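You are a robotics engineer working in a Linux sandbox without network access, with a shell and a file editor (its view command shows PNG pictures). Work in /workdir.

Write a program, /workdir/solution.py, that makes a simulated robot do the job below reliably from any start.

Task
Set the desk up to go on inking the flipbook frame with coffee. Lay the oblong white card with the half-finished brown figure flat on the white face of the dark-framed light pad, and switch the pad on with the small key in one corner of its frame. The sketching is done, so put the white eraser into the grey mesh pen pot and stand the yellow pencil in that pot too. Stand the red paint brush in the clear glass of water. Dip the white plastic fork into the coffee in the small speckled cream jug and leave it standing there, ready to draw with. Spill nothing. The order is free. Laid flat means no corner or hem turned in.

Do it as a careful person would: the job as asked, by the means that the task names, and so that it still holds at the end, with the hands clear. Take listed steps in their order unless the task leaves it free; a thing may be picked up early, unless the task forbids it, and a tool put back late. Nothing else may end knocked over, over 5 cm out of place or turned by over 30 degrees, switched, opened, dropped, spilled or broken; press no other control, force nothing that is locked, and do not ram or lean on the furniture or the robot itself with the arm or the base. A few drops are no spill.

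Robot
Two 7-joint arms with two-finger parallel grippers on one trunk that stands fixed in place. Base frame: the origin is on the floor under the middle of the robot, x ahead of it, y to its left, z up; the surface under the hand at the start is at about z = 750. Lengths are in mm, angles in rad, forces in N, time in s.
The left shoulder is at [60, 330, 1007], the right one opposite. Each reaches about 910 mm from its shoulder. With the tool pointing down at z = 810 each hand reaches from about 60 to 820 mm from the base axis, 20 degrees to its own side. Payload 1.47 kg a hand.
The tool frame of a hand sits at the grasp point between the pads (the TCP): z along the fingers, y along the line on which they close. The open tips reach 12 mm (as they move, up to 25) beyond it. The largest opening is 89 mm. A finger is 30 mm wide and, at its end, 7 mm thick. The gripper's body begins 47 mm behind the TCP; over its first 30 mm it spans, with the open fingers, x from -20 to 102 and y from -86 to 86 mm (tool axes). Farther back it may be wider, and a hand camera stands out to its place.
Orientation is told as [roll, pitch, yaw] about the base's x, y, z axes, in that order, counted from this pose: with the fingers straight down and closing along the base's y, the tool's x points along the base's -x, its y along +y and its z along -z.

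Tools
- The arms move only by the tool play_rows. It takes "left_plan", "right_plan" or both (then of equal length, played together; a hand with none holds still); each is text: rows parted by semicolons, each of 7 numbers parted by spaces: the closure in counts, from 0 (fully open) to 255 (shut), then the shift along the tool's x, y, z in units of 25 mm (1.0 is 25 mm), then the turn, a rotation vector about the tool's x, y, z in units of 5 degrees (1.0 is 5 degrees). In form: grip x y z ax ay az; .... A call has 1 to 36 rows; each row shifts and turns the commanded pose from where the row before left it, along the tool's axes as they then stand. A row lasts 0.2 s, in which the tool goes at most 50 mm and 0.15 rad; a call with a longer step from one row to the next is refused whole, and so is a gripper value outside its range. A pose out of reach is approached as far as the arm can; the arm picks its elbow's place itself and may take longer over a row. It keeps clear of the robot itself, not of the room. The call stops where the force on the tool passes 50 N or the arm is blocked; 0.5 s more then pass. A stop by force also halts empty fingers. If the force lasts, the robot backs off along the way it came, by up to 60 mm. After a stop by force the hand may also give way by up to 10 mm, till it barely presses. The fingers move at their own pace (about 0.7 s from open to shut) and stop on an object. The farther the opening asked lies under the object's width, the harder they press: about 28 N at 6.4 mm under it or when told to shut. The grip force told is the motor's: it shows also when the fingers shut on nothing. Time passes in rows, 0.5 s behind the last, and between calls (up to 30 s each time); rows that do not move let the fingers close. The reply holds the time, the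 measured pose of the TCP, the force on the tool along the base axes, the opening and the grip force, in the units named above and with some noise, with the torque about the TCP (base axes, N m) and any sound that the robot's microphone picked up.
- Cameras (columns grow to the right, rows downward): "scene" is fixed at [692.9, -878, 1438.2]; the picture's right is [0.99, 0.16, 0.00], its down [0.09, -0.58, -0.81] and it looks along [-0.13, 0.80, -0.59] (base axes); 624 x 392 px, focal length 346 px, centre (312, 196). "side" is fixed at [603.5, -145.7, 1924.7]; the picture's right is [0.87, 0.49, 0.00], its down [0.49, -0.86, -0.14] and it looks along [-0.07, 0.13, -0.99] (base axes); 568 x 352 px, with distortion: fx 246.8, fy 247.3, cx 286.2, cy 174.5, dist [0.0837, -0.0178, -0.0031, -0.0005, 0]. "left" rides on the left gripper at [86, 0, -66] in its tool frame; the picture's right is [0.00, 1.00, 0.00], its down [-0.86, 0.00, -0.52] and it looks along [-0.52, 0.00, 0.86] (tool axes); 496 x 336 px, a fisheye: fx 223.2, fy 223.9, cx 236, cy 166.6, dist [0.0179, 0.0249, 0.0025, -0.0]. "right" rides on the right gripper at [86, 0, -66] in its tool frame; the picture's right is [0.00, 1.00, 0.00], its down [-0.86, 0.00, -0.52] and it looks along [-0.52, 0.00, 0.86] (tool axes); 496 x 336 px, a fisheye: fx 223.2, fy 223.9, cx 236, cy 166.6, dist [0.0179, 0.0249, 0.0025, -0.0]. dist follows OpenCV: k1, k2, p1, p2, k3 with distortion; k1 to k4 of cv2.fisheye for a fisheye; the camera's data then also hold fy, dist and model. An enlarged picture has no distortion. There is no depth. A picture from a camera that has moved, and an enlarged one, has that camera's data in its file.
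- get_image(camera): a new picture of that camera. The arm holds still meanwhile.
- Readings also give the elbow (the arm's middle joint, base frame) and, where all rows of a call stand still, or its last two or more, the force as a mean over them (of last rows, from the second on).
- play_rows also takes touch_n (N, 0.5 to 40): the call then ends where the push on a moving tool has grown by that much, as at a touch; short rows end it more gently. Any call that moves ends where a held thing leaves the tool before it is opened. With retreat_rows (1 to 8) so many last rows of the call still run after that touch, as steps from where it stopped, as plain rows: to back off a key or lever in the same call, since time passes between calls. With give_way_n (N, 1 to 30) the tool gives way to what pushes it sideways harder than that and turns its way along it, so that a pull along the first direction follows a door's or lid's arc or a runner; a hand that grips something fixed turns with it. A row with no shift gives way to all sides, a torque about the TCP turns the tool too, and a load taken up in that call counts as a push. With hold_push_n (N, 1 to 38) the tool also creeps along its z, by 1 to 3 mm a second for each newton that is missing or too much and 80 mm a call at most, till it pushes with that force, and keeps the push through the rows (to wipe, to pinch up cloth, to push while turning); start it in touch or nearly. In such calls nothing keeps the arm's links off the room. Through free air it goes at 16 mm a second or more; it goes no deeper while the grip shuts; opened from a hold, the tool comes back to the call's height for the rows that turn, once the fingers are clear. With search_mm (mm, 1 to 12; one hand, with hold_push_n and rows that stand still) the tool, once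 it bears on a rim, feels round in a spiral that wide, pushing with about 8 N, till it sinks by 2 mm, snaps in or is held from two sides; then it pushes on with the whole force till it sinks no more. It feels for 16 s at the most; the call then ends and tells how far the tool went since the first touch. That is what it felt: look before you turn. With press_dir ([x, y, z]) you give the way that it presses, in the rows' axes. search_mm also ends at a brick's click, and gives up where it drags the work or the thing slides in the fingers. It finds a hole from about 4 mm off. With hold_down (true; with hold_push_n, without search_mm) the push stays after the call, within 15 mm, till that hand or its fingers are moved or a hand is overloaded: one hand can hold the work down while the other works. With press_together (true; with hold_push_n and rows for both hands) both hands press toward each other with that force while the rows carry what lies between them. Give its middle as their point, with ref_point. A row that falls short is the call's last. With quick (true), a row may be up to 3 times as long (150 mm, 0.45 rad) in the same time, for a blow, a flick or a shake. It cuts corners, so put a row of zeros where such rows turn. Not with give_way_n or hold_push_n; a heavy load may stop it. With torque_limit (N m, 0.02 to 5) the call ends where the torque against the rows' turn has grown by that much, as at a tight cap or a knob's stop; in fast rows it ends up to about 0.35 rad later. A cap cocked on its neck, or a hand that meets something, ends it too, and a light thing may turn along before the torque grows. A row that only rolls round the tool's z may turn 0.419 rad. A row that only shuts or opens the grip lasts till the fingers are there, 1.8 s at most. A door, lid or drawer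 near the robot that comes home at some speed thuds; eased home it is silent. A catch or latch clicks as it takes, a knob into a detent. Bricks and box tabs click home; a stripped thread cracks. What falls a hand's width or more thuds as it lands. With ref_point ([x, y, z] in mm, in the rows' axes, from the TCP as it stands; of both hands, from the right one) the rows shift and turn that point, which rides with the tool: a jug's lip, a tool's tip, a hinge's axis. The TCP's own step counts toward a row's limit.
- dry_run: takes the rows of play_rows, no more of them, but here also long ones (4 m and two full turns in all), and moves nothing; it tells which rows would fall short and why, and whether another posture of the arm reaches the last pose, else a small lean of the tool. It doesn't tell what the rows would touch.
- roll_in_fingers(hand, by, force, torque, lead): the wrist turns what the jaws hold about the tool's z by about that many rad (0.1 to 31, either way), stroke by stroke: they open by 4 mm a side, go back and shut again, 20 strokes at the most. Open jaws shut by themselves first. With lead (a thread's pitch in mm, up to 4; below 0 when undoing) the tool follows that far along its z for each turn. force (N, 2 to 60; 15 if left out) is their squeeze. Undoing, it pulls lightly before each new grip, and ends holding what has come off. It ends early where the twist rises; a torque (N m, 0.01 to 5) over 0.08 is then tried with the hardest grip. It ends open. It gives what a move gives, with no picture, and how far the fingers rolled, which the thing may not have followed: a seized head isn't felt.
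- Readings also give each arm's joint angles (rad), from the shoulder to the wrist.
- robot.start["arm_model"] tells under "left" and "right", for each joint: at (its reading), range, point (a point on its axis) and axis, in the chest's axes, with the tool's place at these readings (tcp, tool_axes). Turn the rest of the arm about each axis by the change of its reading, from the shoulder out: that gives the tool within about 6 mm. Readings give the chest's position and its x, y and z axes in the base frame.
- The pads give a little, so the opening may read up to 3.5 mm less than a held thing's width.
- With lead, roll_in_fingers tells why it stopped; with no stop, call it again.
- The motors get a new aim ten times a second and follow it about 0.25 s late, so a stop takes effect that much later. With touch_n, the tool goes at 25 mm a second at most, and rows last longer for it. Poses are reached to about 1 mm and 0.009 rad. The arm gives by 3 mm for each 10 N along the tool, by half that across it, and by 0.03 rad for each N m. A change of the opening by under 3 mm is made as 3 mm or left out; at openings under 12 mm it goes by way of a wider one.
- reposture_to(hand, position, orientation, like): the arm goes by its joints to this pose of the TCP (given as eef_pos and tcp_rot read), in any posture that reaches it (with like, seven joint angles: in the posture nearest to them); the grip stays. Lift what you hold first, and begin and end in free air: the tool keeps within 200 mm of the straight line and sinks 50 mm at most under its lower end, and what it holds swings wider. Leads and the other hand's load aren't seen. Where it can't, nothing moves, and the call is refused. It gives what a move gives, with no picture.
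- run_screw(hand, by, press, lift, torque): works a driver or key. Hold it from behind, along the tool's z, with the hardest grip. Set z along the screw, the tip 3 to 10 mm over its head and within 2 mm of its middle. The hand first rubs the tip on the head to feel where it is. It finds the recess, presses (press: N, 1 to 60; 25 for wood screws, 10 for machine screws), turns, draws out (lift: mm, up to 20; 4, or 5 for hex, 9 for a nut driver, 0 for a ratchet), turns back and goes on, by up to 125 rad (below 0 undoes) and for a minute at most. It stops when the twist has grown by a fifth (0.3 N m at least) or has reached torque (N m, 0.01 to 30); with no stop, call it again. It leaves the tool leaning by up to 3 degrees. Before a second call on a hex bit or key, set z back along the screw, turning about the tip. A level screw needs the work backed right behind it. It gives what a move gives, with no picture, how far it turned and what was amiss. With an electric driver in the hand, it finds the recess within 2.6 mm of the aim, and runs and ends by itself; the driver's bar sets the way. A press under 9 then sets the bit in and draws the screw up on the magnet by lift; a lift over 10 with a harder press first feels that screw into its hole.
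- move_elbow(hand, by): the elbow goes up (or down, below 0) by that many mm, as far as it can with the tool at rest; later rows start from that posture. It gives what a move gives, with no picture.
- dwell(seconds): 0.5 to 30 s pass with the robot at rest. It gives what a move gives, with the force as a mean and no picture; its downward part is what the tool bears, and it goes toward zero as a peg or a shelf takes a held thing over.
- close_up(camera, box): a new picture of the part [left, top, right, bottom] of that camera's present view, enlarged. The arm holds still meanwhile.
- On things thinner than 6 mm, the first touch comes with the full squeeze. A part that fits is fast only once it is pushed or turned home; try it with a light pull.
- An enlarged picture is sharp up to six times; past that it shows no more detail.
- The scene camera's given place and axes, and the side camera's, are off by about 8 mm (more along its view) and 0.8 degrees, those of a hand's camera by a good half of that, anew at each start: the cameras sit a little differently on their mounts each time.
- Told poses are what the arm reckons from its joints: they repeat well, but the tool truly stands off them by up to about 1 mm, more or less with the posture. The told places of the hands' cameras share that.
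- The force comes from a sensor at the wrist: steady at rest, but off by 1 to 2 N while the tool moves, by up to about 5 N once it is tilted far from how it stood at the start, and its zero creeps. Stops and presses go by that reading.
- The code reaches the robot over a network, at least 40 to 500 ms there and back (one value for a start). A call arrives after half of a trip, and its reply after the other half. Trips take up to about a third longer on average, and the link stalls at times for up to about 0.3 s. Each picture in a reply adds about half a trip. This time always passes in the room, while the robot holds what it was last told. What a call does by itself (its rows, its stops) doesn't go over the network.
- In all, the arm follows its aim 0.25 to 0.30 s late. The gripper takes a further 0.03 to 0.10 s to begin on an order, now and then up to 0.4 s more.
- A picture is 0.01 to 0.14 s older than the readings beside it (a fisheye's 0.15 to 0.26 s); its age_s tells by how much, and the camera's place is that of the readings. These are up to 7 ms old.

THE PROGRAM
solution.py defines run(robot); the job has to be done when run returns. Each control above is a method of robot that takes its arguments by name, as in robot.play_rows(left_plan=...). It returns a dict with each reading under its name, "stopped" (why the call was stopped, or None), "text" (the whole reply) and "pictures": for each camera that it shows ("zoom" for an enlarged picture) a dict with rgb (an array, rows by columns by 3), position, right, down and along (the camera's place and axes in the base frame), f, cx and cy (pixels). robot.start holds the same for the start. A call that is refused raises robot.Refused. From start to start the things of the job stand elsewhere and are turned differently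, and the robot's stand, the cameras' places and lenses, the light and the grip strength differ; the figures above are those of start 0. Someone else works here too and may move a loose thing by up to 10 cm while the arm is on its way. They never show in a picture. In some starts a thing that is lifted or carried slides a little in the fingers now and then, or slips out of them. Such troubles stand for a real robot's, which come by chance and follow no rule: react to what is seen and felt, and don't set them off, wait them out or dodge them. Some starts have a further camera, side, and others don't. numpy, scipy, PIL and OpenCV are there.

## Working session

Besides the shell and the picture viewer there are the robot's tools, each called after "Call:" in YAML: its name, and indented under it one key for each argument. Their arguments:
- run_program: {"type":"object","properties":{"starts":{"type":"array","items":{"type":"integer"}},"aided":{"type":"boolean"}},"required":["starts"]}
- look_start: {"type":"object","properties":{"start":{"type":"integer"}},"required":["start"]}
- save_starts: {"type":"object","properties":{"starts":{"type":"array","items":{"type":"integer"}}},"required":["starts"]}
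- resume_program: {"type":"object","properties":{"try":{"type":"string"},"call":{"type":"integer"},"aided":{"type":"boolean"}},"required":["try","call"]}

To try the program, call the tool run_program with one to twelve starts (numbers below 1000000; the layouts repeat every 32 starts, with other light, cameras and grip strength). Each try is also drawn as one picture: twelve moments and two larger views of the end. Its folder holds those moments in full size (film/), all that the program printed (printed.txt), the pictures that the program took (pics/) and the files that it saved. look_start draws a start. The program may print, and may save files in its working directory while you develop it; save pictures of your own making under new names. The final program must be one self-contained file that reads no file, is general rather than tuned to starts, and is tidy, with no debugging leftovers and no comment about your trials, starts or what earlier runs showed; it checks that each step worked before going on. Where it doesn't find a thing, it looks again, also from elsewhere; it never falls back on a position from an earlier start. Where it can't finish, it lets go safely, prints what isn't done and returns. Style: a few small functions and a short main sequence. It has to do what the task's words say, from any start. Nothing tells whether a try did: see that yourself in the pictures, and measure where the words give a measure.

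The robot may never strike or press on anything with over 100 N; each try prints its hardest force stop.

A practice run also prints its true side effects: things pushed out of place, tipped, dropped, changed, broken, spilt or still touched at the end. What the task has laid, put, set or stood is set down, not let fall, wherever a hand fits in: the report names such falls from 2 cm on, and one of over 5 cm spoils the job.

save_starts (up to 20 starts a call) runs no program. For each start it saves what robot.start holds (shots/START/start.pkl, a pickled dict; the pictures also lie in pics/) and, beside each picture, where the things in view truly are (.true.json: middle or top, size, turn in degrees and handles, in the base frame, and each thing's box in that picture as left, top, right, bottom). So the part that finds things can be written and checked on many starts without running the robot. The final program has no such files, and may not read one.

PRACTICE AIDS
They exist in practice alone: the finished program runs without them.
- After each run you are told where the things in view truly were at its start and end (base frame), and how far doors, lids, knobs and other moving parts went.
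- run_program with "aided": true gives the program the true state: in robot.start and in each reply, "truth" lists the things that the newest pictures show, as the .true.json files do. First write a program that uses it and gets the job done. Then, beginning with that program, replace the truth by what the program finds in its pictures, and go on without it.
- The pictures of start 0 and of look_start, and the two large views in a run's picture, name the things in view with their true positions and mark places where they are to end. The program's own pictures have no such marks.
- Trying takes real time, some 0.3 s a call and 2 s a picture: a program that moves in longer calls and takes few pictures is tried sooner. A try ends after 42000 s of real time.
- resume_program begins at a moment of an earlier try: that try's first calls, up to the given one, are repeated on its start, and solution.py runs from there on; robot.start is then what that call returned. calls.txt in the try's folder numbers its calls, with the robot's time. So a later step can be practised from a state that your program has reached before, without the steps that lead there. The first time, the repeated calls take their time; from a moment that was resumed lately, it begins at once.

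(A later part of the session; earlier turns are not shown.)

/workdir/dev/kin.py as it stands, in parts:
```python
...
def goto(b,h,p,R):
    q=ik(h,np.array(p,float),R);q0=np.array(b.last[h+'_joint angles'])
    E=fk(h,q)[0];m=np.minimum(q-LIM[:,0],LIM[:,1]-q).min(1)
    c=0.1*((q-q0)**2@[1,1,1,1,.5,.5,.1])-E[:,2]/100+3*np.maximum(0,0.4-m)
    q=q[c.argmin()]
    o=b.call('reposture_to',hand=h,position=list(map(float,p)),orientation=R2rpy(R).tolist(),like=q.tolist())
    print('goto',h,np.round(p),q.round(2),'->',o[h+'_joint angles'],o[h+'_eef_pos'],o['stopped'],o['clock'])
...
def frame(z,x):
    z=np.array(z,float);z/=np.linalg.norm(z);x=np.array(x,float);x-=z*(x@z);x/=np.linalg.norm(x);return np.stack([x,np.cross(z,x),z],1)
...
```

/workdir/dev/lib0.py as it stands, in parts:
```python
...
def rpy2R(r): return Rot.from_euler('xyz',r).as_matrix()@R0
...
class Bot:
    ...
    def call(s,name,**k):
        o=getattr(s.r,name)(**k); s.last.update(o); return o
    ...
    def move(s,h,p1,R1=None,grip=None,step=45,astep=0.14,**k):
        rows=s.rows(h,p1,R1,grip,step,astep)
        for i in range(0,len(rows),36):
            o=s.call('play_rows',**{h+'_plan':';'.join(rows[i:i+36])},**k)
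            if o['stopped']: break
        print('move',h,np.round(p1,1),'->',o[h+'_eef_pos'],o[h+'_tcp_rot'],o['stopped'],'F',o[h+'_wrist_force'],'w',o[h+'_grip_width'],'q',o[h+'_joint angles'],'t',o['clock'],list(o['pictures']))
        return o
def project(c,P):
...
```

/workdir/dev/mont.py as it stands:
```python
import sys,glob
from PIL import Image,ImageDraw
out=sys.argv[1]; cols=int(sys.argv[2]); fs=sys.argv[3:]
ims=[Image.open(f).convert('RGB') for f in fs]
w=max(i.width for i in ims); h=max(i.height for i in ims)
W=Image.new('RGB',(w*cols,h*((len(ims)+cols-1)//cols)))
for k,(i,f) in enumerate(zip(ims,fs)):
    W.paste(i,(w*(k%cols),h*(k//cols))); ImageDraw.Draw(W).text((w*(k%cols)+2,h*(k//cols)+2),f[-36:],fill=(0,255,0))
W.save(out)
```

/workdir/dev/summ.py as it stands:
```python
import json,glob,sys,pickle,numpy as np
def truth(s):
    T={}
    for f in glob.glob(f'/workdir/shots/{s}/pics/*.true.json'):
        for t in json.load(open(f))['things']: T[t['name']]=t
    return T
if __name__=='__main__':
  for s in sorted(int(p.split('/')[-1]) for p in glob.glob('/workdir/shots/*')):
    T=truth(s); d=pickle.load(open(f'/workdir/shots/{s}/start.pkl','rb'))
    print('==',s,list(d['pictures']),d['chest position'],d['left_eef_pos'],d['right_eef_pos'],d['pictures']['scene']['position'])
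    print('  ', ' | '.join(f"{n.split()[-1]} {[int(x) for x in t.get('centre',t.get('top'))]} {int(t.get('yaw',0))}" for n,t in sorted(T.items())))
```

Call:
resume_program:
  try: "runs/005_start4"
  call: 6
  aided: true

```text
start 4: the program ran to its end; ended at 131 s after 49 calls; force stops 0; side effects: none; picture: runs/007_start4/film.png
truly, at the start (base frame, mm): half-inked card middle [710.0, -20.0, 750.0], its own corners [[662.0, 56.0, 750.0], [662.0, -96.0, 750.0], [758.0, -96.0, 750.0], [758.0, 56.0, 750.0]], 100% lying open; light pad face top [775.0, 220.0, 759.0], turned -90.0 degrees; eraser middle [647.0, -128.0, 755.0], turned -150.0 degrees; pen pot middle [558.0, 458.0, 799.0], turned -1.0 degrees; pencil middle [443.0, 176.0, 754.0], turned -127.0 degrees; paint brush middle [709.0, -280.0, 753.0], turned 178.0 degrees; rinsing glass middle [560.0, -558.0, 796.0], turned -148.0 degrees; stained plastic fork middle [442.0, -247.0, 756.0], turned 151.0 degrees; small coffee jug middle [811.0, 16.0, 790.0], turned 79.0 degrees
truly, at the end (base frame, mm): half-inked card middle [782.0, 221.0, 759.0], its own corners [[734.0, 297.0, 759.0], [734.0, 145.0, 759.0], [830.0, 145.0, 759.0], [830.0, 297.0, 759.0]], 100% lying open; light pad face top [775.0, 220.0, 759.0], turned -90.0 degrees; eraser middle [647.0, -128.0, 755.0], turned -150.0 degrees; pen pot middle [558.0, 458.0, 799.0], turned -1.0 degrees; pencil middle [443.0, 176.0, 754.0], turned -127.0 degrees; paint brush middle [709.0, -280.0, 753.0], turned 178.0 degrees; rinsing glass middle [560.0, -558.0, 796.0], turned -148.0 degrees; stained plastic fork middle [442.0, -247.0, 756.0], turned 151.0 degrees; small coffee jug middle [811.0, 16.0, 790.0],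 turned 79.0 degrees; light pad middle [775.0, 220.0, 754.0], turned -90.0 degrees; paper napkin middle [720.0, -650.0, 750.0], its own corners [[643.0, -600.0, 750.0], [670.0, -727.0, 750.0], [797.0, -700.0, 751.0], [770.0, -573.0, 751.0]], 100% lying open
truly, parts that move: green clip tab turns from 0 (shut) to 32 (open) degrees: -0 at the start, -0 to -0 on the way, -0 at the end
0.548, 2.562] t 94.4 []
move left [560  30 755] -> [559.6, 30.0, 776.3] [0.002, 0.956, 3.138] stopped in row 17 (left hand): the force on the tool changed by as much as was asked; the commanded pose now lies on the row's line, as far along as the tool got F [1.0, 0.6, 0.8] w 22.0 q [0.782, 0.529, -0.133, 2.107, -2.093, 0.562, 2.646] t 98.7 []
TOUCH x 35.0 [559.6, 30.0, 776.3] [0.002, 0.956, 3.138]
move left [560  30 805] -> [559.6, 30.2, 804.7] [-0.009, 1.098, 3.133] None F [1.5, 1.0, 0.6] w 22.0 q [0.829, 0.478, -0.127, 2.171, -2.142, 0.724, 2.712] t 100.1 []
move left [560  30 755] -> [559.8, 29.6, 774.5] [0.0, 1.1, -3.138] stopped in row 17 (left hand): the force on the tool changed by as much as was asked; the commanded pose now lies on the row's line, as far along as the tool got F [1.3, 0.7, 1.0] w 22.0 q [0.82, 0.564, -0.108, 2.143, -2.175, 0.763, 2.779] t 104.4 []
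TOUCH x 27.0 [559.8, 29.6, 774.5] [0.0, 1.1, -3.138]
move left [560  30 805] -> [559.9, 30.0, 805.5] [0.007, 1.187, -3.133] None F [1.7, 0.8, 0.7] w 22.0 q [0.845, 0.501, -0.108, 2.196, -2.189, 0.848, 2.789] t 105.7 []
move left [560  30 755] -> [560.1, 30.7, 772.9] [0.003, 1.187, -3.134] stopped in row 19 (left hand): the force on the tool changed by as much as was asked; the commanded pose now lies on the row's line, as far along as the tool got F [1.4, 0.5, 1.2] w 22.0 q [0.836, 0.593, -0.093, 2.164, -2.218, 0.89, 2.85] t 110.4 []
TOUCH x 22.0 [560.1, 30.7, 772.9] [0.003, 1.187, -3.134]
move left [560  30 805] -> [559.1, 30.3, 803.9] [-0.017, 1.271, 3.123] None F [1.7, 0.7, 1.0] w 22.0 q [0.862, 0.536, -0.096, 2.213, -2.225, 0.972, 2.845] t 111.5 []
move left [560  30 755] -> [559.7, 29.7, 778.8] [0.012, 1.276, -3.133] stopped in row 16 (left hand): the force on the tool changed by as much as was asked; the commanded pose now lies on the row's line, as far along as the tool got F [1.7, 0.5, 1.3] w 22.0 q [0.855, 0.613, -0.084, 2.183, -2.244, 1.007, 2.897] t 115.5 []
TOUCH x 17.0 [559.7, 29.7, 778.8] [0.012, 1.276, -3.133]
move left [600  30 900] -> [600.3, 30.3, 899.5] [-0.019, 1.274, 3.123] None F [1.9, 0.4, 1.0] w 22.0 q [0.782, 0.354, -0.11, 2.149, -2.175, 0.801, 2.623] t 117.1 []
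goto left [450   0 850] [ 0.63  0.28  0.07  2.04 -0.03  0.82 -2.4 ] -> [0.59, 0.281, 0.119, 2.046, -0.045, 0.813, -2.388] [449.9, -0.5, 850.0] None 123.8
goto left [450   0 850] [ 0.61  0.28  0.1   2.04 -0.04  0.82  2.3 ] -> [0.627, 0.286, 0.08, 2.037, -0.033, 0.824, 2.297] [450.3, -0.3, 849.7] None 130.6
```

```bash
cd /workdir; grep -E "^CARD|^TOUCH" runs/007_start4/printed.txt | cut -c1-200;  grep ^move runs/007_start4/printed.txt | sed -e 's/stopped in row.*tool got/STOP/' -e 's/.*-> //' | cut -c1-100 | head -12; python3 dev/mont.py view/a.png 3 $(ls runs/007_start4/pics/*zoom.png | sed -n '2p;3p;5,6p;8,9p'); cat $(ls runs/007_start4/pics/*zoom.json | tail -1)
```

```text
CARD [[[350.0, 57.0, 750.0], [351.0, -96.0, 750.0], [447.0, -96.0, 750.0], [447.0, 57.0, 750.0]]]
CARD [[[356.0, 57.0, 765.0], [354.0, -95.0, 764.0], [449.0, -96.0, 750.0], [450.0, 56.0, 750.0]]]
CARD [[[371.0, 57.0, 867.0], [371.0, -95.0, 868.0], [445.0, -96.0, 806.0], [445.0, 57.0, 805.0]]]
CARD [[[745.0, 296.0, 819.0], [745.0, 144.0, 819.0], [821.0, 144.0, 759.0], [821.0, 296.0, 759.0]]]
CARD [[[729.0, 297.0, 776.0], [728.0, 144.0, 774.0], [823.0, 144.0, 759.0], [823.0, 297.0, 759.0]]]
CARD [[[735.0, 297.0, 774.0], [734.0, 145.0, 775.0], [829.0, 145.0, 759.0], [830.0, 297.0, 759.0]]]
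CARD [[[734.0, 297.0, 759.0], [734.0, 145.0, 759.0], [830.0, 145.0, 759.0], [830.0, 297.0, 759.0]]]
TOUCH y 255 32.0 [559.5, 30.7, 773.2] [1.018, -0.003, -1.571]
TOUCH y 255 27.0 [560.5, 29.9, 778.1] [1.096, 0.002, -1.571]
TOUCH y 255 20.0 [559.2, 29.5, 784.8] [1.222, 0.002, -1.571]
TOUCH y 192 32.0 [559.7, 30.5, 780.0] [1.014, -0.002, -1.571]
TOUCH y 192 27.0 [559.8, 29.5, 785.4] [1.096, -0.002, -1.565]
TOUCH y 192 20.0 [559.8, 30.2, 793.3] [1.222, 0.005, -1.574]
TOUCH x 35.0 [559.6, 30.0, 776.3] [0.002, 0.956, 3.138]
TOUCH x 27.0 [559.8, 29.6, 774.5] [0.0, 1.1, -3.138]
TOUCH x 22.0 [560.1, 30.7, 772.9] [0.003, 1.187, -3.134]
TOUCH x 17.0 [559.7, 29.7, 778.8] [0.012, 1.276, -3.133]
[395.0, -19.6, 899.4] [0.005, -0.196, -0.004] None F [0.4, 0.3, -0.8] w 22.0 q [1.574, 0.066, -0.723
[325.3, -20.1, 765.7] [0.944, -0.005, -1.567] None F [1.6, 0.7, 0.3] w 22.0 q [2.251, 0.642, -1.03, 
[346.4, -20.2, 766.2] [0.943, -0.005, -1.569] None F [1.7, 0.1, 0.7] w 22.0 q [2.206, 0.686, -1.054,
[346.5, -20.4, 773.4] [0.939, 0.003, -1.569] None F [1.6, 0.1, 0.3] w 1.4 q [2.211, 0.649, -1.063, 2
[347.3, -19.8, 774.1] [0.939, 0.004, -1.578] None F [1.8, 0.4, 0.3] w 1.4 q [2.215, 0.649, -1.072, 2
[360.9, -20.3, 874.0] [0.948, -0.002, -1.571] None F [2.0, 0.5, 0.3] w 1.4 q [2.522, 0.209, -1.407, 
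[735.6, 222.7, 892.4] [0.939, -0.003, -1.569] None F [1.7, 0.5, 0.2] w 1.4 q [0.489, 0.606, -0.415, 
[735.5, 219.2, 824.9] [0.946, 0.0, -1.569] None F [1.2, 0.3, 0.2] w 1.4 q [0.419, 0.695, -0.302, 1.6
[720.3, 219.8, 783.9] [0.943, 0.007, -1.571] None F [1.6, 0.5, 0.5] w 1.4 q [0.407, 0.726, -0.26, 1.
[725.4, 220.9, 789.6] [0.937, -0.003, -1.571] None F [1.3, 0.8, 0.2] w 13.7 q [0.386, 0.728, -0.248,
[690.1, 220.0, 786.5] [0.946, -0.002, -1.58] None F [1.9, 0.6, 0.5] w 13.7 q [0.408, 0.635, -0.237, 
[621.1, 30.8, 849.2] [0.942, 0.007, -1.567] None F [1.6, 0.4, 0.2] w 13.7 q [1.031, 0.538, -0.552, 1
{"position": [430.5, -439.1, 842.5], "right": [-1.0, -0.0024, -0.0009], "down": [-0.0019, 0.4717, 0.8818], "along": [-0.0016, 0.8818, -0.4716], "f": 376.6, "cx": 280.0, "cy": 101.7, "age_s": 0.196}
```

View /workdir/view/a.png

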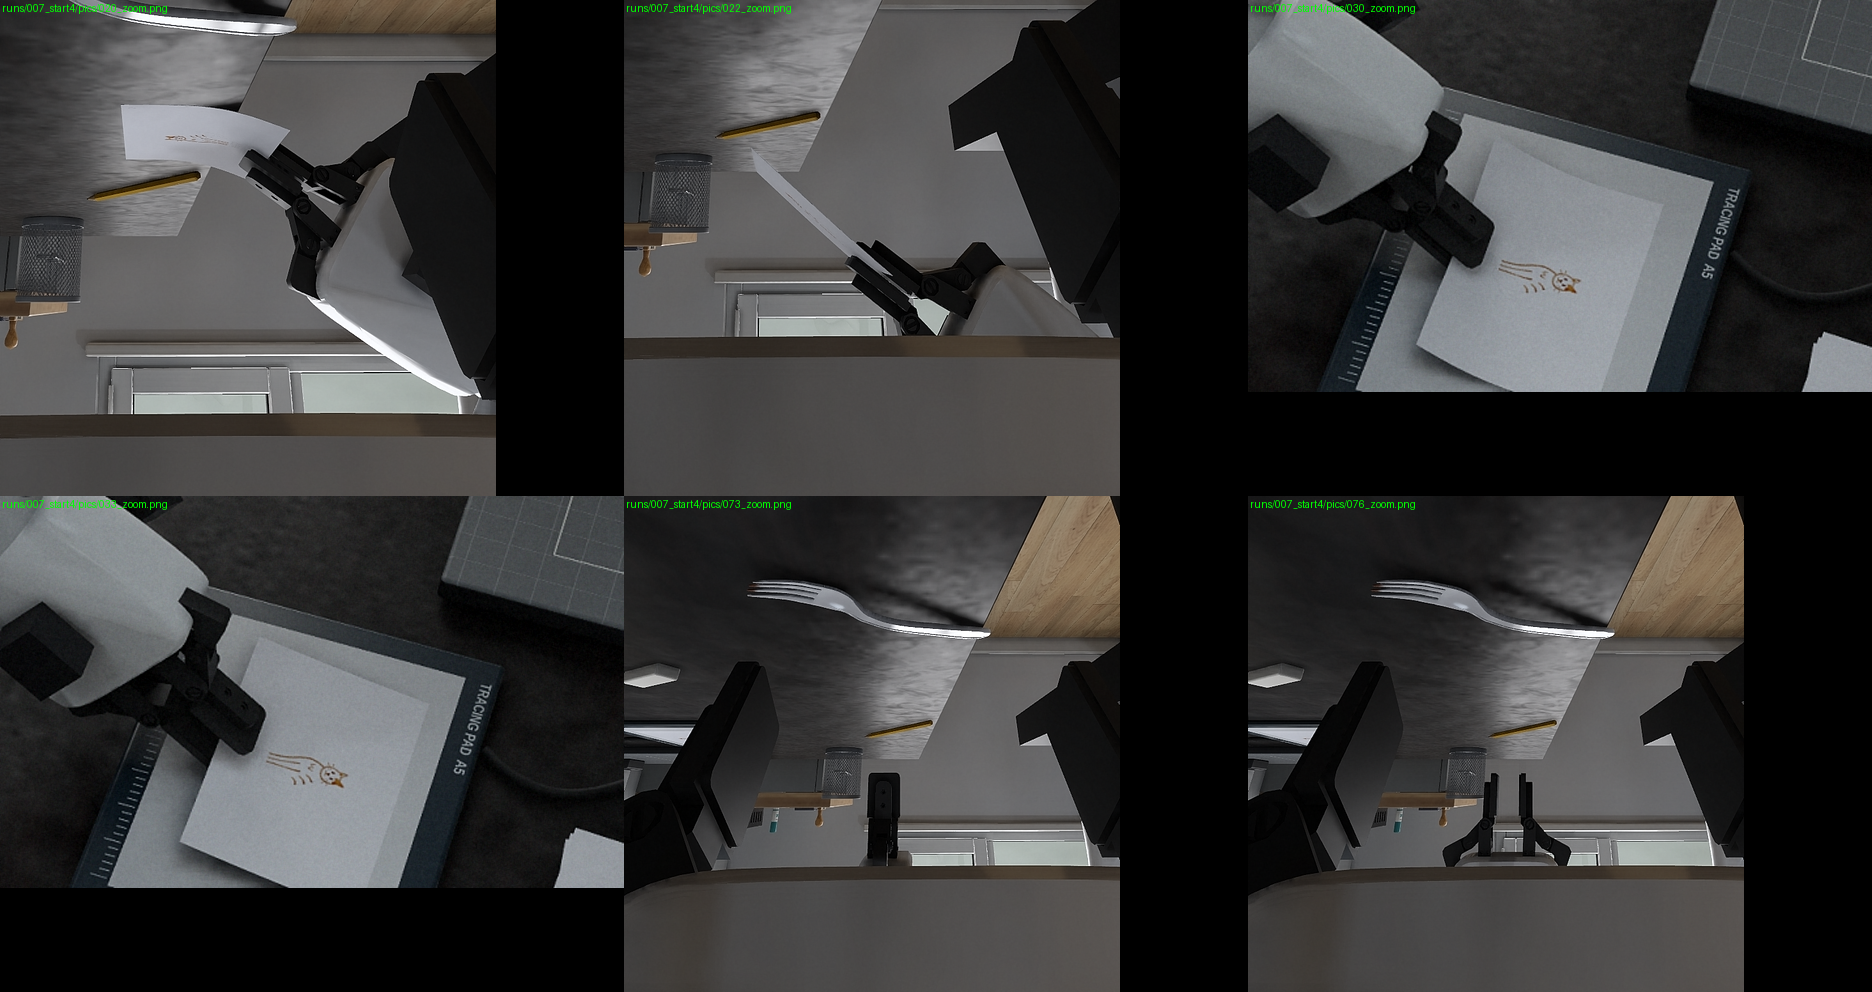

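```bash
cd /workdir; cat dev/lib0.py dev/kin.py > solution.py; cat >> solution.py <<'E'
def run(robot):
    b=Bot(robot)
    goto(b,'right',[250,-520,1150],rpy2R([0,0,0.3]))
    b.move('left',[365,150,1000],None,grip=192)
    print(b.call('play_rows',left_plan='192 0 0 0 0 0 0')['left_eef_pos'],b.call('play_rows',left_plan='192 0 0 0 0 0 0')['left_eef_pos'])
    for y,az,e,s in ((60,0,40,1),(60,0,40,-1),(100,-15,40,1),(-30,25,40,1),(60,0,50,1),(560,0,38,1)):
        e=np.radians(e);a=np.radians(az);u=np.array([np.cos(a),np.sin(a),0]);Z=np.array([0,0,1.]);z=u*np.cos(e)-Z*np.sin(e);n=u*np.sin(e)+Z*np.cos(e)
        R=frame(z,s*np.cross(Z,u));w=22
        P=np.array([160,y,743.])+n*w/2-z*25
        print('CASE',y,az,e,s,P)
        try:
            goto(b,'left',P+[60,0,150],R)
            b.move('left',P+[0,0,30],R,step=20)
            rows=b.rows('left',P+[0,0,-12],R,step=2)
            print(b.call('dry_run',left_plan=';'.join(rows))['text'][:400])
            o=b.move('left',P+[0,0,-6],R,step=2,touch_n=3);print([l for l in o['text'].split('\n') if 'short' in l or 'stop' in l])
            b.move('left',P+[0,0,30],R,step=20)
            b.move('left',P+[60,0,150],R,step=20)
        except robot.Refused as ex: print('REF',ex)
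E
python3 - <<'E'
import sys; sys.path.insert(0,'/workdir/dev')
from lib0 import *
from summ import truth
# space carving: a voxel is free if in some view it projects on bright wall/floor/cards
xs=np.arange(400,1300,15.);ys=np.arange(-900,900,15.);zs=np.arange(900,1800,15.)
G=np.stack(np.meshgrid(xs,ys,zs,indexing='ij'),-1).reshape(-1,3)
seen=np.zeros(len(G));free=np.zeros(len(G))
for s in range(20):
    d=pickle.load(open(f'/workdir/shots/{s}/start.pkl','rb'));off=np.array(truth(s)['light pad face']['top'])-[725,220,759]
    for n in ('scene','side'):
        c=d['pictures'][n];P=G+off;uv=project(c,P);g=c['rgb'].mean(2);H,W=g.shape
        dd=P-c['position'];ok=(uv[:,0]>0)&(uv[:,0]<W-1)&(uv[:,1]>0)&(uv[:,1]<H-1)&(dd@c['along']>0.5*np.linalg.norm(dd,axis=1))
        v=g[uv[ok,1].astype(int),uv[ok,0].astype(int)];seen[ok]+=1;free[ok]+=v>0.55*np.percentile(g,90)
occ=((seen>=8)&(free/np.maximum(seen,1)<0.13)).reshape(len(xs),len(ys),len(zs))
from scipy import ndimage as ni
L,n=ni.label(occ)
for i,sl in enumerate(ni.find_objects(L)):
    k=(L[sl]==i+1).sum()
    if k>15: print(k,xs[sl[0]][[0,-1]],ys[sl[1]][[0,-1]],zs[sl[2]][[0,-1]])
E
```

```text
6820 [ 415. 1045.] [-750.  105.] [ 900. 1275.]
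29 [520. 565.] [ 0. 75.] [ 975. 1050.]
17 [535. 565.] [-135.  -90.] [1605. 1695.]
80 [535. 610.] [-90.  30.] [1605. 1770.]
52 [535. 610.] [105. 210.] [900. 945.]
50 [595. 655.] [ 30. 105.] [1590. 1725.]
77 [640. 790.] [-840. -675.] [ 975. 1095.]
8127 [ 640. 1150.] [105. 885.] [ 900. 1215.]
31 [655. 685.] [-45.  45.] [1680. 1755.]
28 [715. 745.] [ 90. 195.] [1500. 1590.]
18 [730. 775.] [-690. -660.] [1290. 1350.]
24 [730. 745.] [255. 345.] [1350. 1425.]
22 [745. 805.] [-810. -780.] [960. 990.]
32 [745. 820.] [150. 255.] [1380. 1440.]
30 [790. 850.] [-510. -465.] [1170. 1260.]
22 [805. 850.] [-660. -585.] [1395. 1455.]
44 [850. 880.] [-210.  -75.] [1425. 1500.]
911 [ 880. 1045.] [-240.  -15.] [1200. 1440.]
52 [ 955. 1030.] [ 45. 105.] [900. 975.]
26 [ 985. 1045.] [-570. -495.] [900. 945.]
120 [1060. 1120.] [-285. -225.] [ 960. 1125.]
```

Call:
run_program:
  starts: [14]
  aided: true

```text
start 14: the program ran to its end; ended at 76 s after 35 calls; force stops 0; side effects: none; picture: runs/008_start14/film.png
truly, at the start (base frame, mm): half-inked card middle [510.0, 30.0, 750.0], its own corners [[462.0, 106.0, 750.0], [462.0, -46.0, 750.0], [558.0, -46.0, 750.0], [558.0, 106.0, 750.0]], 100% lying open; light pad face top [575.0, 270.0, 759.0], turned -90.0 degrees; eraser middle [258.0, 4.0, 755.0], turned 27.0 degrees; pen pot middle [358.0, 343.0, 799.0], turned -150.0 degrees; pencil middle [372.0, 116.0, 754.0], turned 33.0 degrees; paint brush middle [780.0, -333.0, 753.0], turned -126.0 degrees; rinsing glass middle [447.0, -454.0, 796.0], turned 6.0 degrees; stained plastic fork middle [583.0, -59.0, 756.0], turned 131.0 degrees; small coffee jug middle [598.0, -252.0, 790.0], turned -6.0 degrees; light pad middle [575.0, 270.0, 754.0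], turned -90.0 degrees
truly, at the end (base frame, mm): half-inked card middle [510.0, 30.0, 750.0], its own corners [[462.0, 106.0, 750.0], [462.0, -46.0, 750.0], [558.0, -46.0, 750.0], [558.0, 106.0, 750.0]], 100% lying open; light pad face top [575.0, 270.0, 759.0], turned -90.0 degrees; eraser middle [258.0, 4.0, 755.0], turned 27.0 degrees; pen pot middle [358.0, 343.0, 799.0], turned -150.0 degrees; pencil middle [372.0, 116.0, 754.0], turned 33.0 degrees; paint brush middle [780.0, -333.0, 753.0], turned -126.0 degrees; rinsing glass middle [447.0, -454.0, 796.0], turned 6.0 degrees; stained plastic fork middle [583.0, -59.0, 756.0], turned 131.0 degrees; small coffee jug middle [598.0, -252.0, 790.0], turned -6.0 degrees
8.3 103.1 761.5] -> [147.8, 102.3, 774.6] [0.873, 0.002, -1.831] None F [-0.2, -0.2, 1.4] w 22.1 q [1.876, 0.593, 0.368, 2.826, 1.738, -1.005, 1.927] t 46.4 []
[]
move left [148.3 103.1 797.5] -> [148.4, 104.0, 797.5] [0.874, -0.007, -1.841] None F [0.0, 0.4, 1.4] w 22.1 q [1.855, 0.485, 0.407, 2.857, 1.803, -1.004, 1.843] t 47.5 []
move left [208.3 103.1 917.5] -> [208.8, 103.2, 917.2] [0.869, 0.0, -1.833] None F [-0.3, 0.2, 1.2] w 22.1 q [1.616, -0.164, 0.342, 2.859, 2.049, -0.949, 1.019] t 49.6 []
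CASE -30 25 0.6981317007977318 1 [149.05139648 -35.10541767 767.49617912]
goto left [209. -35. 917.] [ 1.51  0.09  0.09  2.22 -0.78  1.39 -2.3 ] -> [1.332, 0.091, 0.276, 2.225, -0.791, 1.4, -2.288] [209.1, -34.9, 917.8] None 54.3
move left [149.1 -35.1 797.5] -> [148.6, -34.9, 796.8] [0.876, 0.004, -1.134] None F [1.0, 0.5, 0.9] w 22.1 q [1.405, 0.4, 0.328, 2.21, -0.838, 1.316, -1.979] t 56.4 []
every row is in reach
move left [149.1 -35.1 761.5] -> [149.3, -35.0, 774.6] [0.875, 0.003, -1.134] None F [1.1, -0.1, 1.1] w 22.1 q [1.407, 0.459, 0.318, 2.201, -0.867, 1.286, -1.939] t 60.9 []
[]
move left [149.1 -35.1 797.5] -> [148.9, -34.7, 797.4] [0.864, -0.002, -1.136] None F [1.1, 0.3, 1.1] w 22.1 q [1.393, 0.389, 0.335, 2.218, -0.838, 1.304, -1.981] t 62.0 []
move left [209.1 -35.1 917.5] -> [209.2, -34.7, 917.3] [0.878, 0.0, -1.126] None F [1.5, 0.3, 0.9] w 22.1 q [1.283, 0.105, 0.325, 2.213, -0.791, 1.419, -2.279] t 64.1 []
CASE 60 0 0.8726646259971648 1 [152.35679863  60.         769.22177478]
goto left [212.  60. 919.] [ 1.54 -0.57 -0.05  2.81 -0.87  1.04 -2.7 ] -> [1.513, -0.572, -0.026, 2.819, -0.864, 1.031, -2.71] [212.3, 60.5, 918.5] None 65.8
move left [152.4  60.  799.2] -> [151.7, 58.8, 800.2] [0.7, 0.002, -1.571] None F [0.3, 0.0, 0.9] w 22.1 q [1.524, -0.143, 0.136, 2.838, -1.018, 0.827, -2.197] t 67.9 []
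every row is in reach
move left [152.4  60.  763.2] -> [152.7, 60.1, 774.3] [0.7, 0.002, -1.571] None F [0.1, -0.2, 1.0] w 22.1 q [1.501, -0.03, 0.136, 2.822, -1.127, 0.785, -2.077] t 72.6 []
[]
move left [152.4  60.  799.2] -> [152.5, 60.6, 798.9] [0.691, -0.007, -1.571] None F [-0.1, 0.2, 0.2] w 22.1 q [1.508, -0.154, 0.14, 2.852, -1.028, 0.808, -2.192] t 73.7 []
move left [212.4  60.  919.2] -> [212.6, 60.0, 919.4] [0.696, 0.0, -1.573] None F [0.4, -0.1, 0.6] w 22.1 q [1.501, -0.574, -0.019, 2.817, -0.857, 1.026, -2.717] t 75.8 []
CASE 560 0 0.6632251157578453 1 [147.07200739 560.         767.05965517]
REF it found no way there; nothing moved
```

```bash
cd /workdir; cat runs/008_start14/printed.txt | sed -e 's/stopped in row.*tool got/STOP/' | cut -c1-250 | head -42
```

```text
goto right [ 250 -520 1150] [-0.29 -0.69 -0.28  2.07 -0.18  1.74  2.3 ] -> [-0.269, -0.696, -0.295, 2.073, -0.19, 1.742, 2.314] [249.6, -520.5, 1149.7] None 6.2
move left [ 365  150 1000] -> [365.0, 149.8, 999.9] [0.002, 0.002, 0.0] None F [0.0, 0.2, 0.3] w 22.1 q [1.08, -0.466, -0.466, 2.34, -0.216, 1.232, -2.41] t 7.5 []
[364.9, 150.1, 999.8] [365.0, 150.0, 999.9]
CASE 60 0 0.6981317007977318 1 [147.91955263  60.         767.49617912]
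goto left [208.  60. 917.] [ 1.74 -0.49 -0.11  2.82 -1.03  1.19 -2.47] -> [1.695, -0.489, -0.063, 2.815, -1.014, 1.176, -2.48] [207.9, 59.6, 917.6] None 11.1
move left [147.9  60.  797.5] -> [147.1, 59.2, 797.2] [0.868, -0.005, -1.568] None F [0.5, 0.4, 1.0] w 22.1 q [1.735, -0.01, 0.068, 2.782, -1.08, 1.0, -1.995] t 13.2 []
every row is in reach
move left [147.9  60.  761.5] -> [147.6, 60.4, 774.3] [0.868, -0.005, -1.568] None F [0.4, 0.2, 1.6] w 22.1 q [1.724, 0.086, 0.066, 2.766, -1.141, 0.967, -1.909] t 17.7 []
[]
move left [147.9  60.  797.5] -> [147.7, 60.7, 797.5] [0.872, 0.003, -1.569] None F [0.5, 0.2, 0.8] w 22.1 q [1.724, -0.01, 0.082, 2.784, -1.075, 1.007, -2.004] t 18.8 []
move left [207.9  60.  917.5] -> [208.0, 59.5, 918.6] [0.878, -0.004, -1.571] None F [0.6, 0.4, 1.1] w 22.1 q [1.682, -0.492, -0.049, 2.817, -1.014, 1.173, -2.473] t 20.9 []
CASE 60 0 0.6981317007977318 -1 [147.91955263  60.         767.49617912]
goto left [208.  60. 917.] [ 1.7  -0.49 -0.07  2.82 -1.02  1.18  0.67] -> [1.616, -0.494, 0.009, 2.82, -0.988, 1.143, 0.646] [207.8, 60.1, 917.5] None 25.3
move left [147.9  60.  797.5] -> [148.1, 60.3, 797.3] [-0.877, -0.001, 1.569] None F [0.5, 0.1, 1.3] w 22.1 q [1.676, -0.01, 0.131, 2.784, -1.084, 1.007, 1.143] t 27.4 []
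every row is in reach
move left [147.9  60.  761.5] -> [148.6, 60.0, 774.3] [-0.874, -0.002, 1.569] None F [0.5, -0.2, 1.1] w 22.1 q [1.665, 0.093, 0.126, 2.763, -1.15, 0.977, 1.232] t 31.9 []
[]
move left [147.9  60.  797.5] -> [148.0, 61.0, 797.9] [-0.874, 0.0, 1.567] None F [0.8, 0.3, 1.2] w 22.1 q [1.665, -0.016, 0.141, 2.787, -1.08, 1.005, 1.141] t 33.0 []
move left [207.9  60.  917.5] -> [209.2, 60.3, 917.5] [-0.871, 0.0, 1.574] None F [1.1, 0.1, 1.4] w 22.1 q [1.627, -0.494, -0.005, 2.819, -0.995, 1.148, 0.648] t 35.1 []
CASE 100 -15 0.6981317007977318 1 [148.33118389 103.12664985 767.49617912]
goto left [208. 103. 917.] [ 1.7  -0.16  0.26  2.86  2.04 -0.96  1.03] -> [1.639, -0.159, 0.323, 2.859, 2.047, -0.956, 1.025] [208.3, 103.4, 916.9] None 39.6
move left [148.3 103.1 797.5] -> [148.4, 103.0, 797.9] [0.875, 0.002, -1.831] None F [0.3, 0.3, 1.2] w 22.1 q [1.85, 0.482, 0.403, 2.841, 1.82, -1.002, 1.813] t 41.7 []
every row is in reach
move left [148.3 103.1 761.5] -> [147.8, 102.3, 774.6] [0.873, 0.002, -1.831] None F [-0.2, -0.2, 1.4] w 22.1 q [1.876, 0.593, 0.368, 2.826, 1.738, -1.005, 1.927] t 46.4 []
[]
move left [148.3 103.1 797.5] -> [148.4, 104.0, 797.5] [0.874, -0.007, -1.841] None F [0.0, 0.4, 1.4] w 22.1 q [1.855, 0.485, 0.407, 2.857, 1.803, -1.004, 1.843] t 47.5 []
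move left [208.3 103.1 917.5] -> [208.8, 103.2, 917.2] [0.869, 0.0, -1.833] None F [-0.3, 0.2, 1.2] w 22.1 q [1.616, -0.164, 0.342, 2.859, 2.049, -0.949, 1.019] t 49.6 []
CASE -30 25 0.6981317007977318 1 [149.05139648 -35.10541767 767.49617912]
goto left [209. -35. 917.] [ 1.51  0.09  0.09  2.22 -0.78  1.39 -2.3 ] -> [1.332, 0.091, 0.276, 2.225, -0.791, 1.4, -2.288] [209.1, -34.9, 917.8] None 54.3
move left [149.1 -35.1 797.5] -> [148.6, -34.9, 796.8] [0.876, 0.004, -1.134] None F [1.0, 0.5, 0.9] w 22.1 q [1.405, 0.4, 0.328, 2.21, -0.838, 1.316, -1.979] t 56.4 []
every row is in reach
move left [149.1 -35.1 761.5] -> [149.3, -35.0, 774.6] [0.875, 0.003, -1.134] None F [1.1, -0.1, 1.1] w 22.1 q [1.407, 0.459, 0.318, 2.201, -0.867, 1.286, -1.939] t 60.9 []
[]
move left [149.1 -35.1 797.5] -> [148.9, -34.7, 797.4] [0.864, -0.002, -1.136] None F [1.1, 0.3, 1.1] w 22.1 q [1.393, 0.389, 0.335, 2.218, -0.838, 1.304, -1.981] t 62.0 []
move left [209.1 -35.1 917.5] -> [209.2, -34.7, 917.3] [0.878, 0.0, -1.126] None F [1.5, 0.3, 0.9] w 22.1 q [1.283, 0.105, 0.325, 2.213, -0.791, 1.419, -2.279] t 64.1 []
CASE 60 0 0.8726646259971648 1 [152.35679863  60.         769.22177478]
goto left [212.  60. 919.] [ 1.54 -0.57 -0.05  2.81 -0.87  1.04 -2.7 ] -> [1.513, -0.572, -0.026, 2.819, -0.864, 1.031, -2.71] [212.3, 60.5, 918.5] None 65.8
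move left [152.4  60.  799.2] -> [151.7, 58.8, 800.2] [0.7, 0.002, -1.571] None F [0.3, 0.0, 0.9] w 22.1 q [1.524, -0.143, 0.136, 2.838, -1.018, 0.827, -2.197] t 67.9 []
every row is in reach
move left [152.4  60.  763.2] -> [152.7, 60.1, 774.3] [0.7, 0.002, -1.571] None F [0.1, -0.2, 1.0] w 22.1 q [1.501, -0.03, 0.136, 2.822, -1.127, 0.785, -2.077] t 72.6 []
[]
move left [152.4  60.  799.2] -> [152.5, 60.6, 798.9] [0.691, -0.007, -1.571] None F [-0.1, 0.2, 0.2] w 22.1 q [1.508, -0.154, 0.14, 2.852, -1.028, 0.808, -2.192] t 73.7 []
```

```bash
cd /workdir; python3 - <<'E'
import sys; sys.path.insert(0,'/workdir/dev')
from lib0 import *
from summ import truth
from scipy.optimize import least_squares
def cam(s,n):
    d=pickle.load(open(f'/workdir/shots/{s}/start.pkl','rb'));return d['pictures'][n],np.array(truth(s)['light pad face']['top'])-[725,220,759]
def tri(obs):
    C=[(cam(s,n),uv) for s,n,uv in obs]
    r=least_squares(lambda P:np.concatenate([project(c,P+o)[0]-uv for (c,o),uv in C]),[700,0,1100.]);print(r.x.round(),r.fun.round(1))
tri([(3,'side',(405,77)),(0,'side',(386,92)),(4,'side',(339,84))])
tri([(3,'side',(461,146)),(0,'side',(461,133)),(4,'side',(399,88))])
tri([(0,'side',(388,305)),(4,'side',(399,250)),(5,'side',(482,200))])
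tri([(0,'side',(432,226)),(4,'side',(405,165)),(5,'side',(473,106))])
E
```

```text
[ 668.  161. 1420.] [ 3.8 -1.3 -2.2  6.3 -1.8 -2.8]
[ 827.  161. 1434.] [-1.9  0.8 -0.9 -1.5  2.8 -1.8]
[ 936. -227. 1247.] [-2.4  0.7  0.4 -6.7  2.4  3.5]
[ 909.   -6. 1323.] [-2.7 -2.6  2.3 -0.1  2.   1.1]
```

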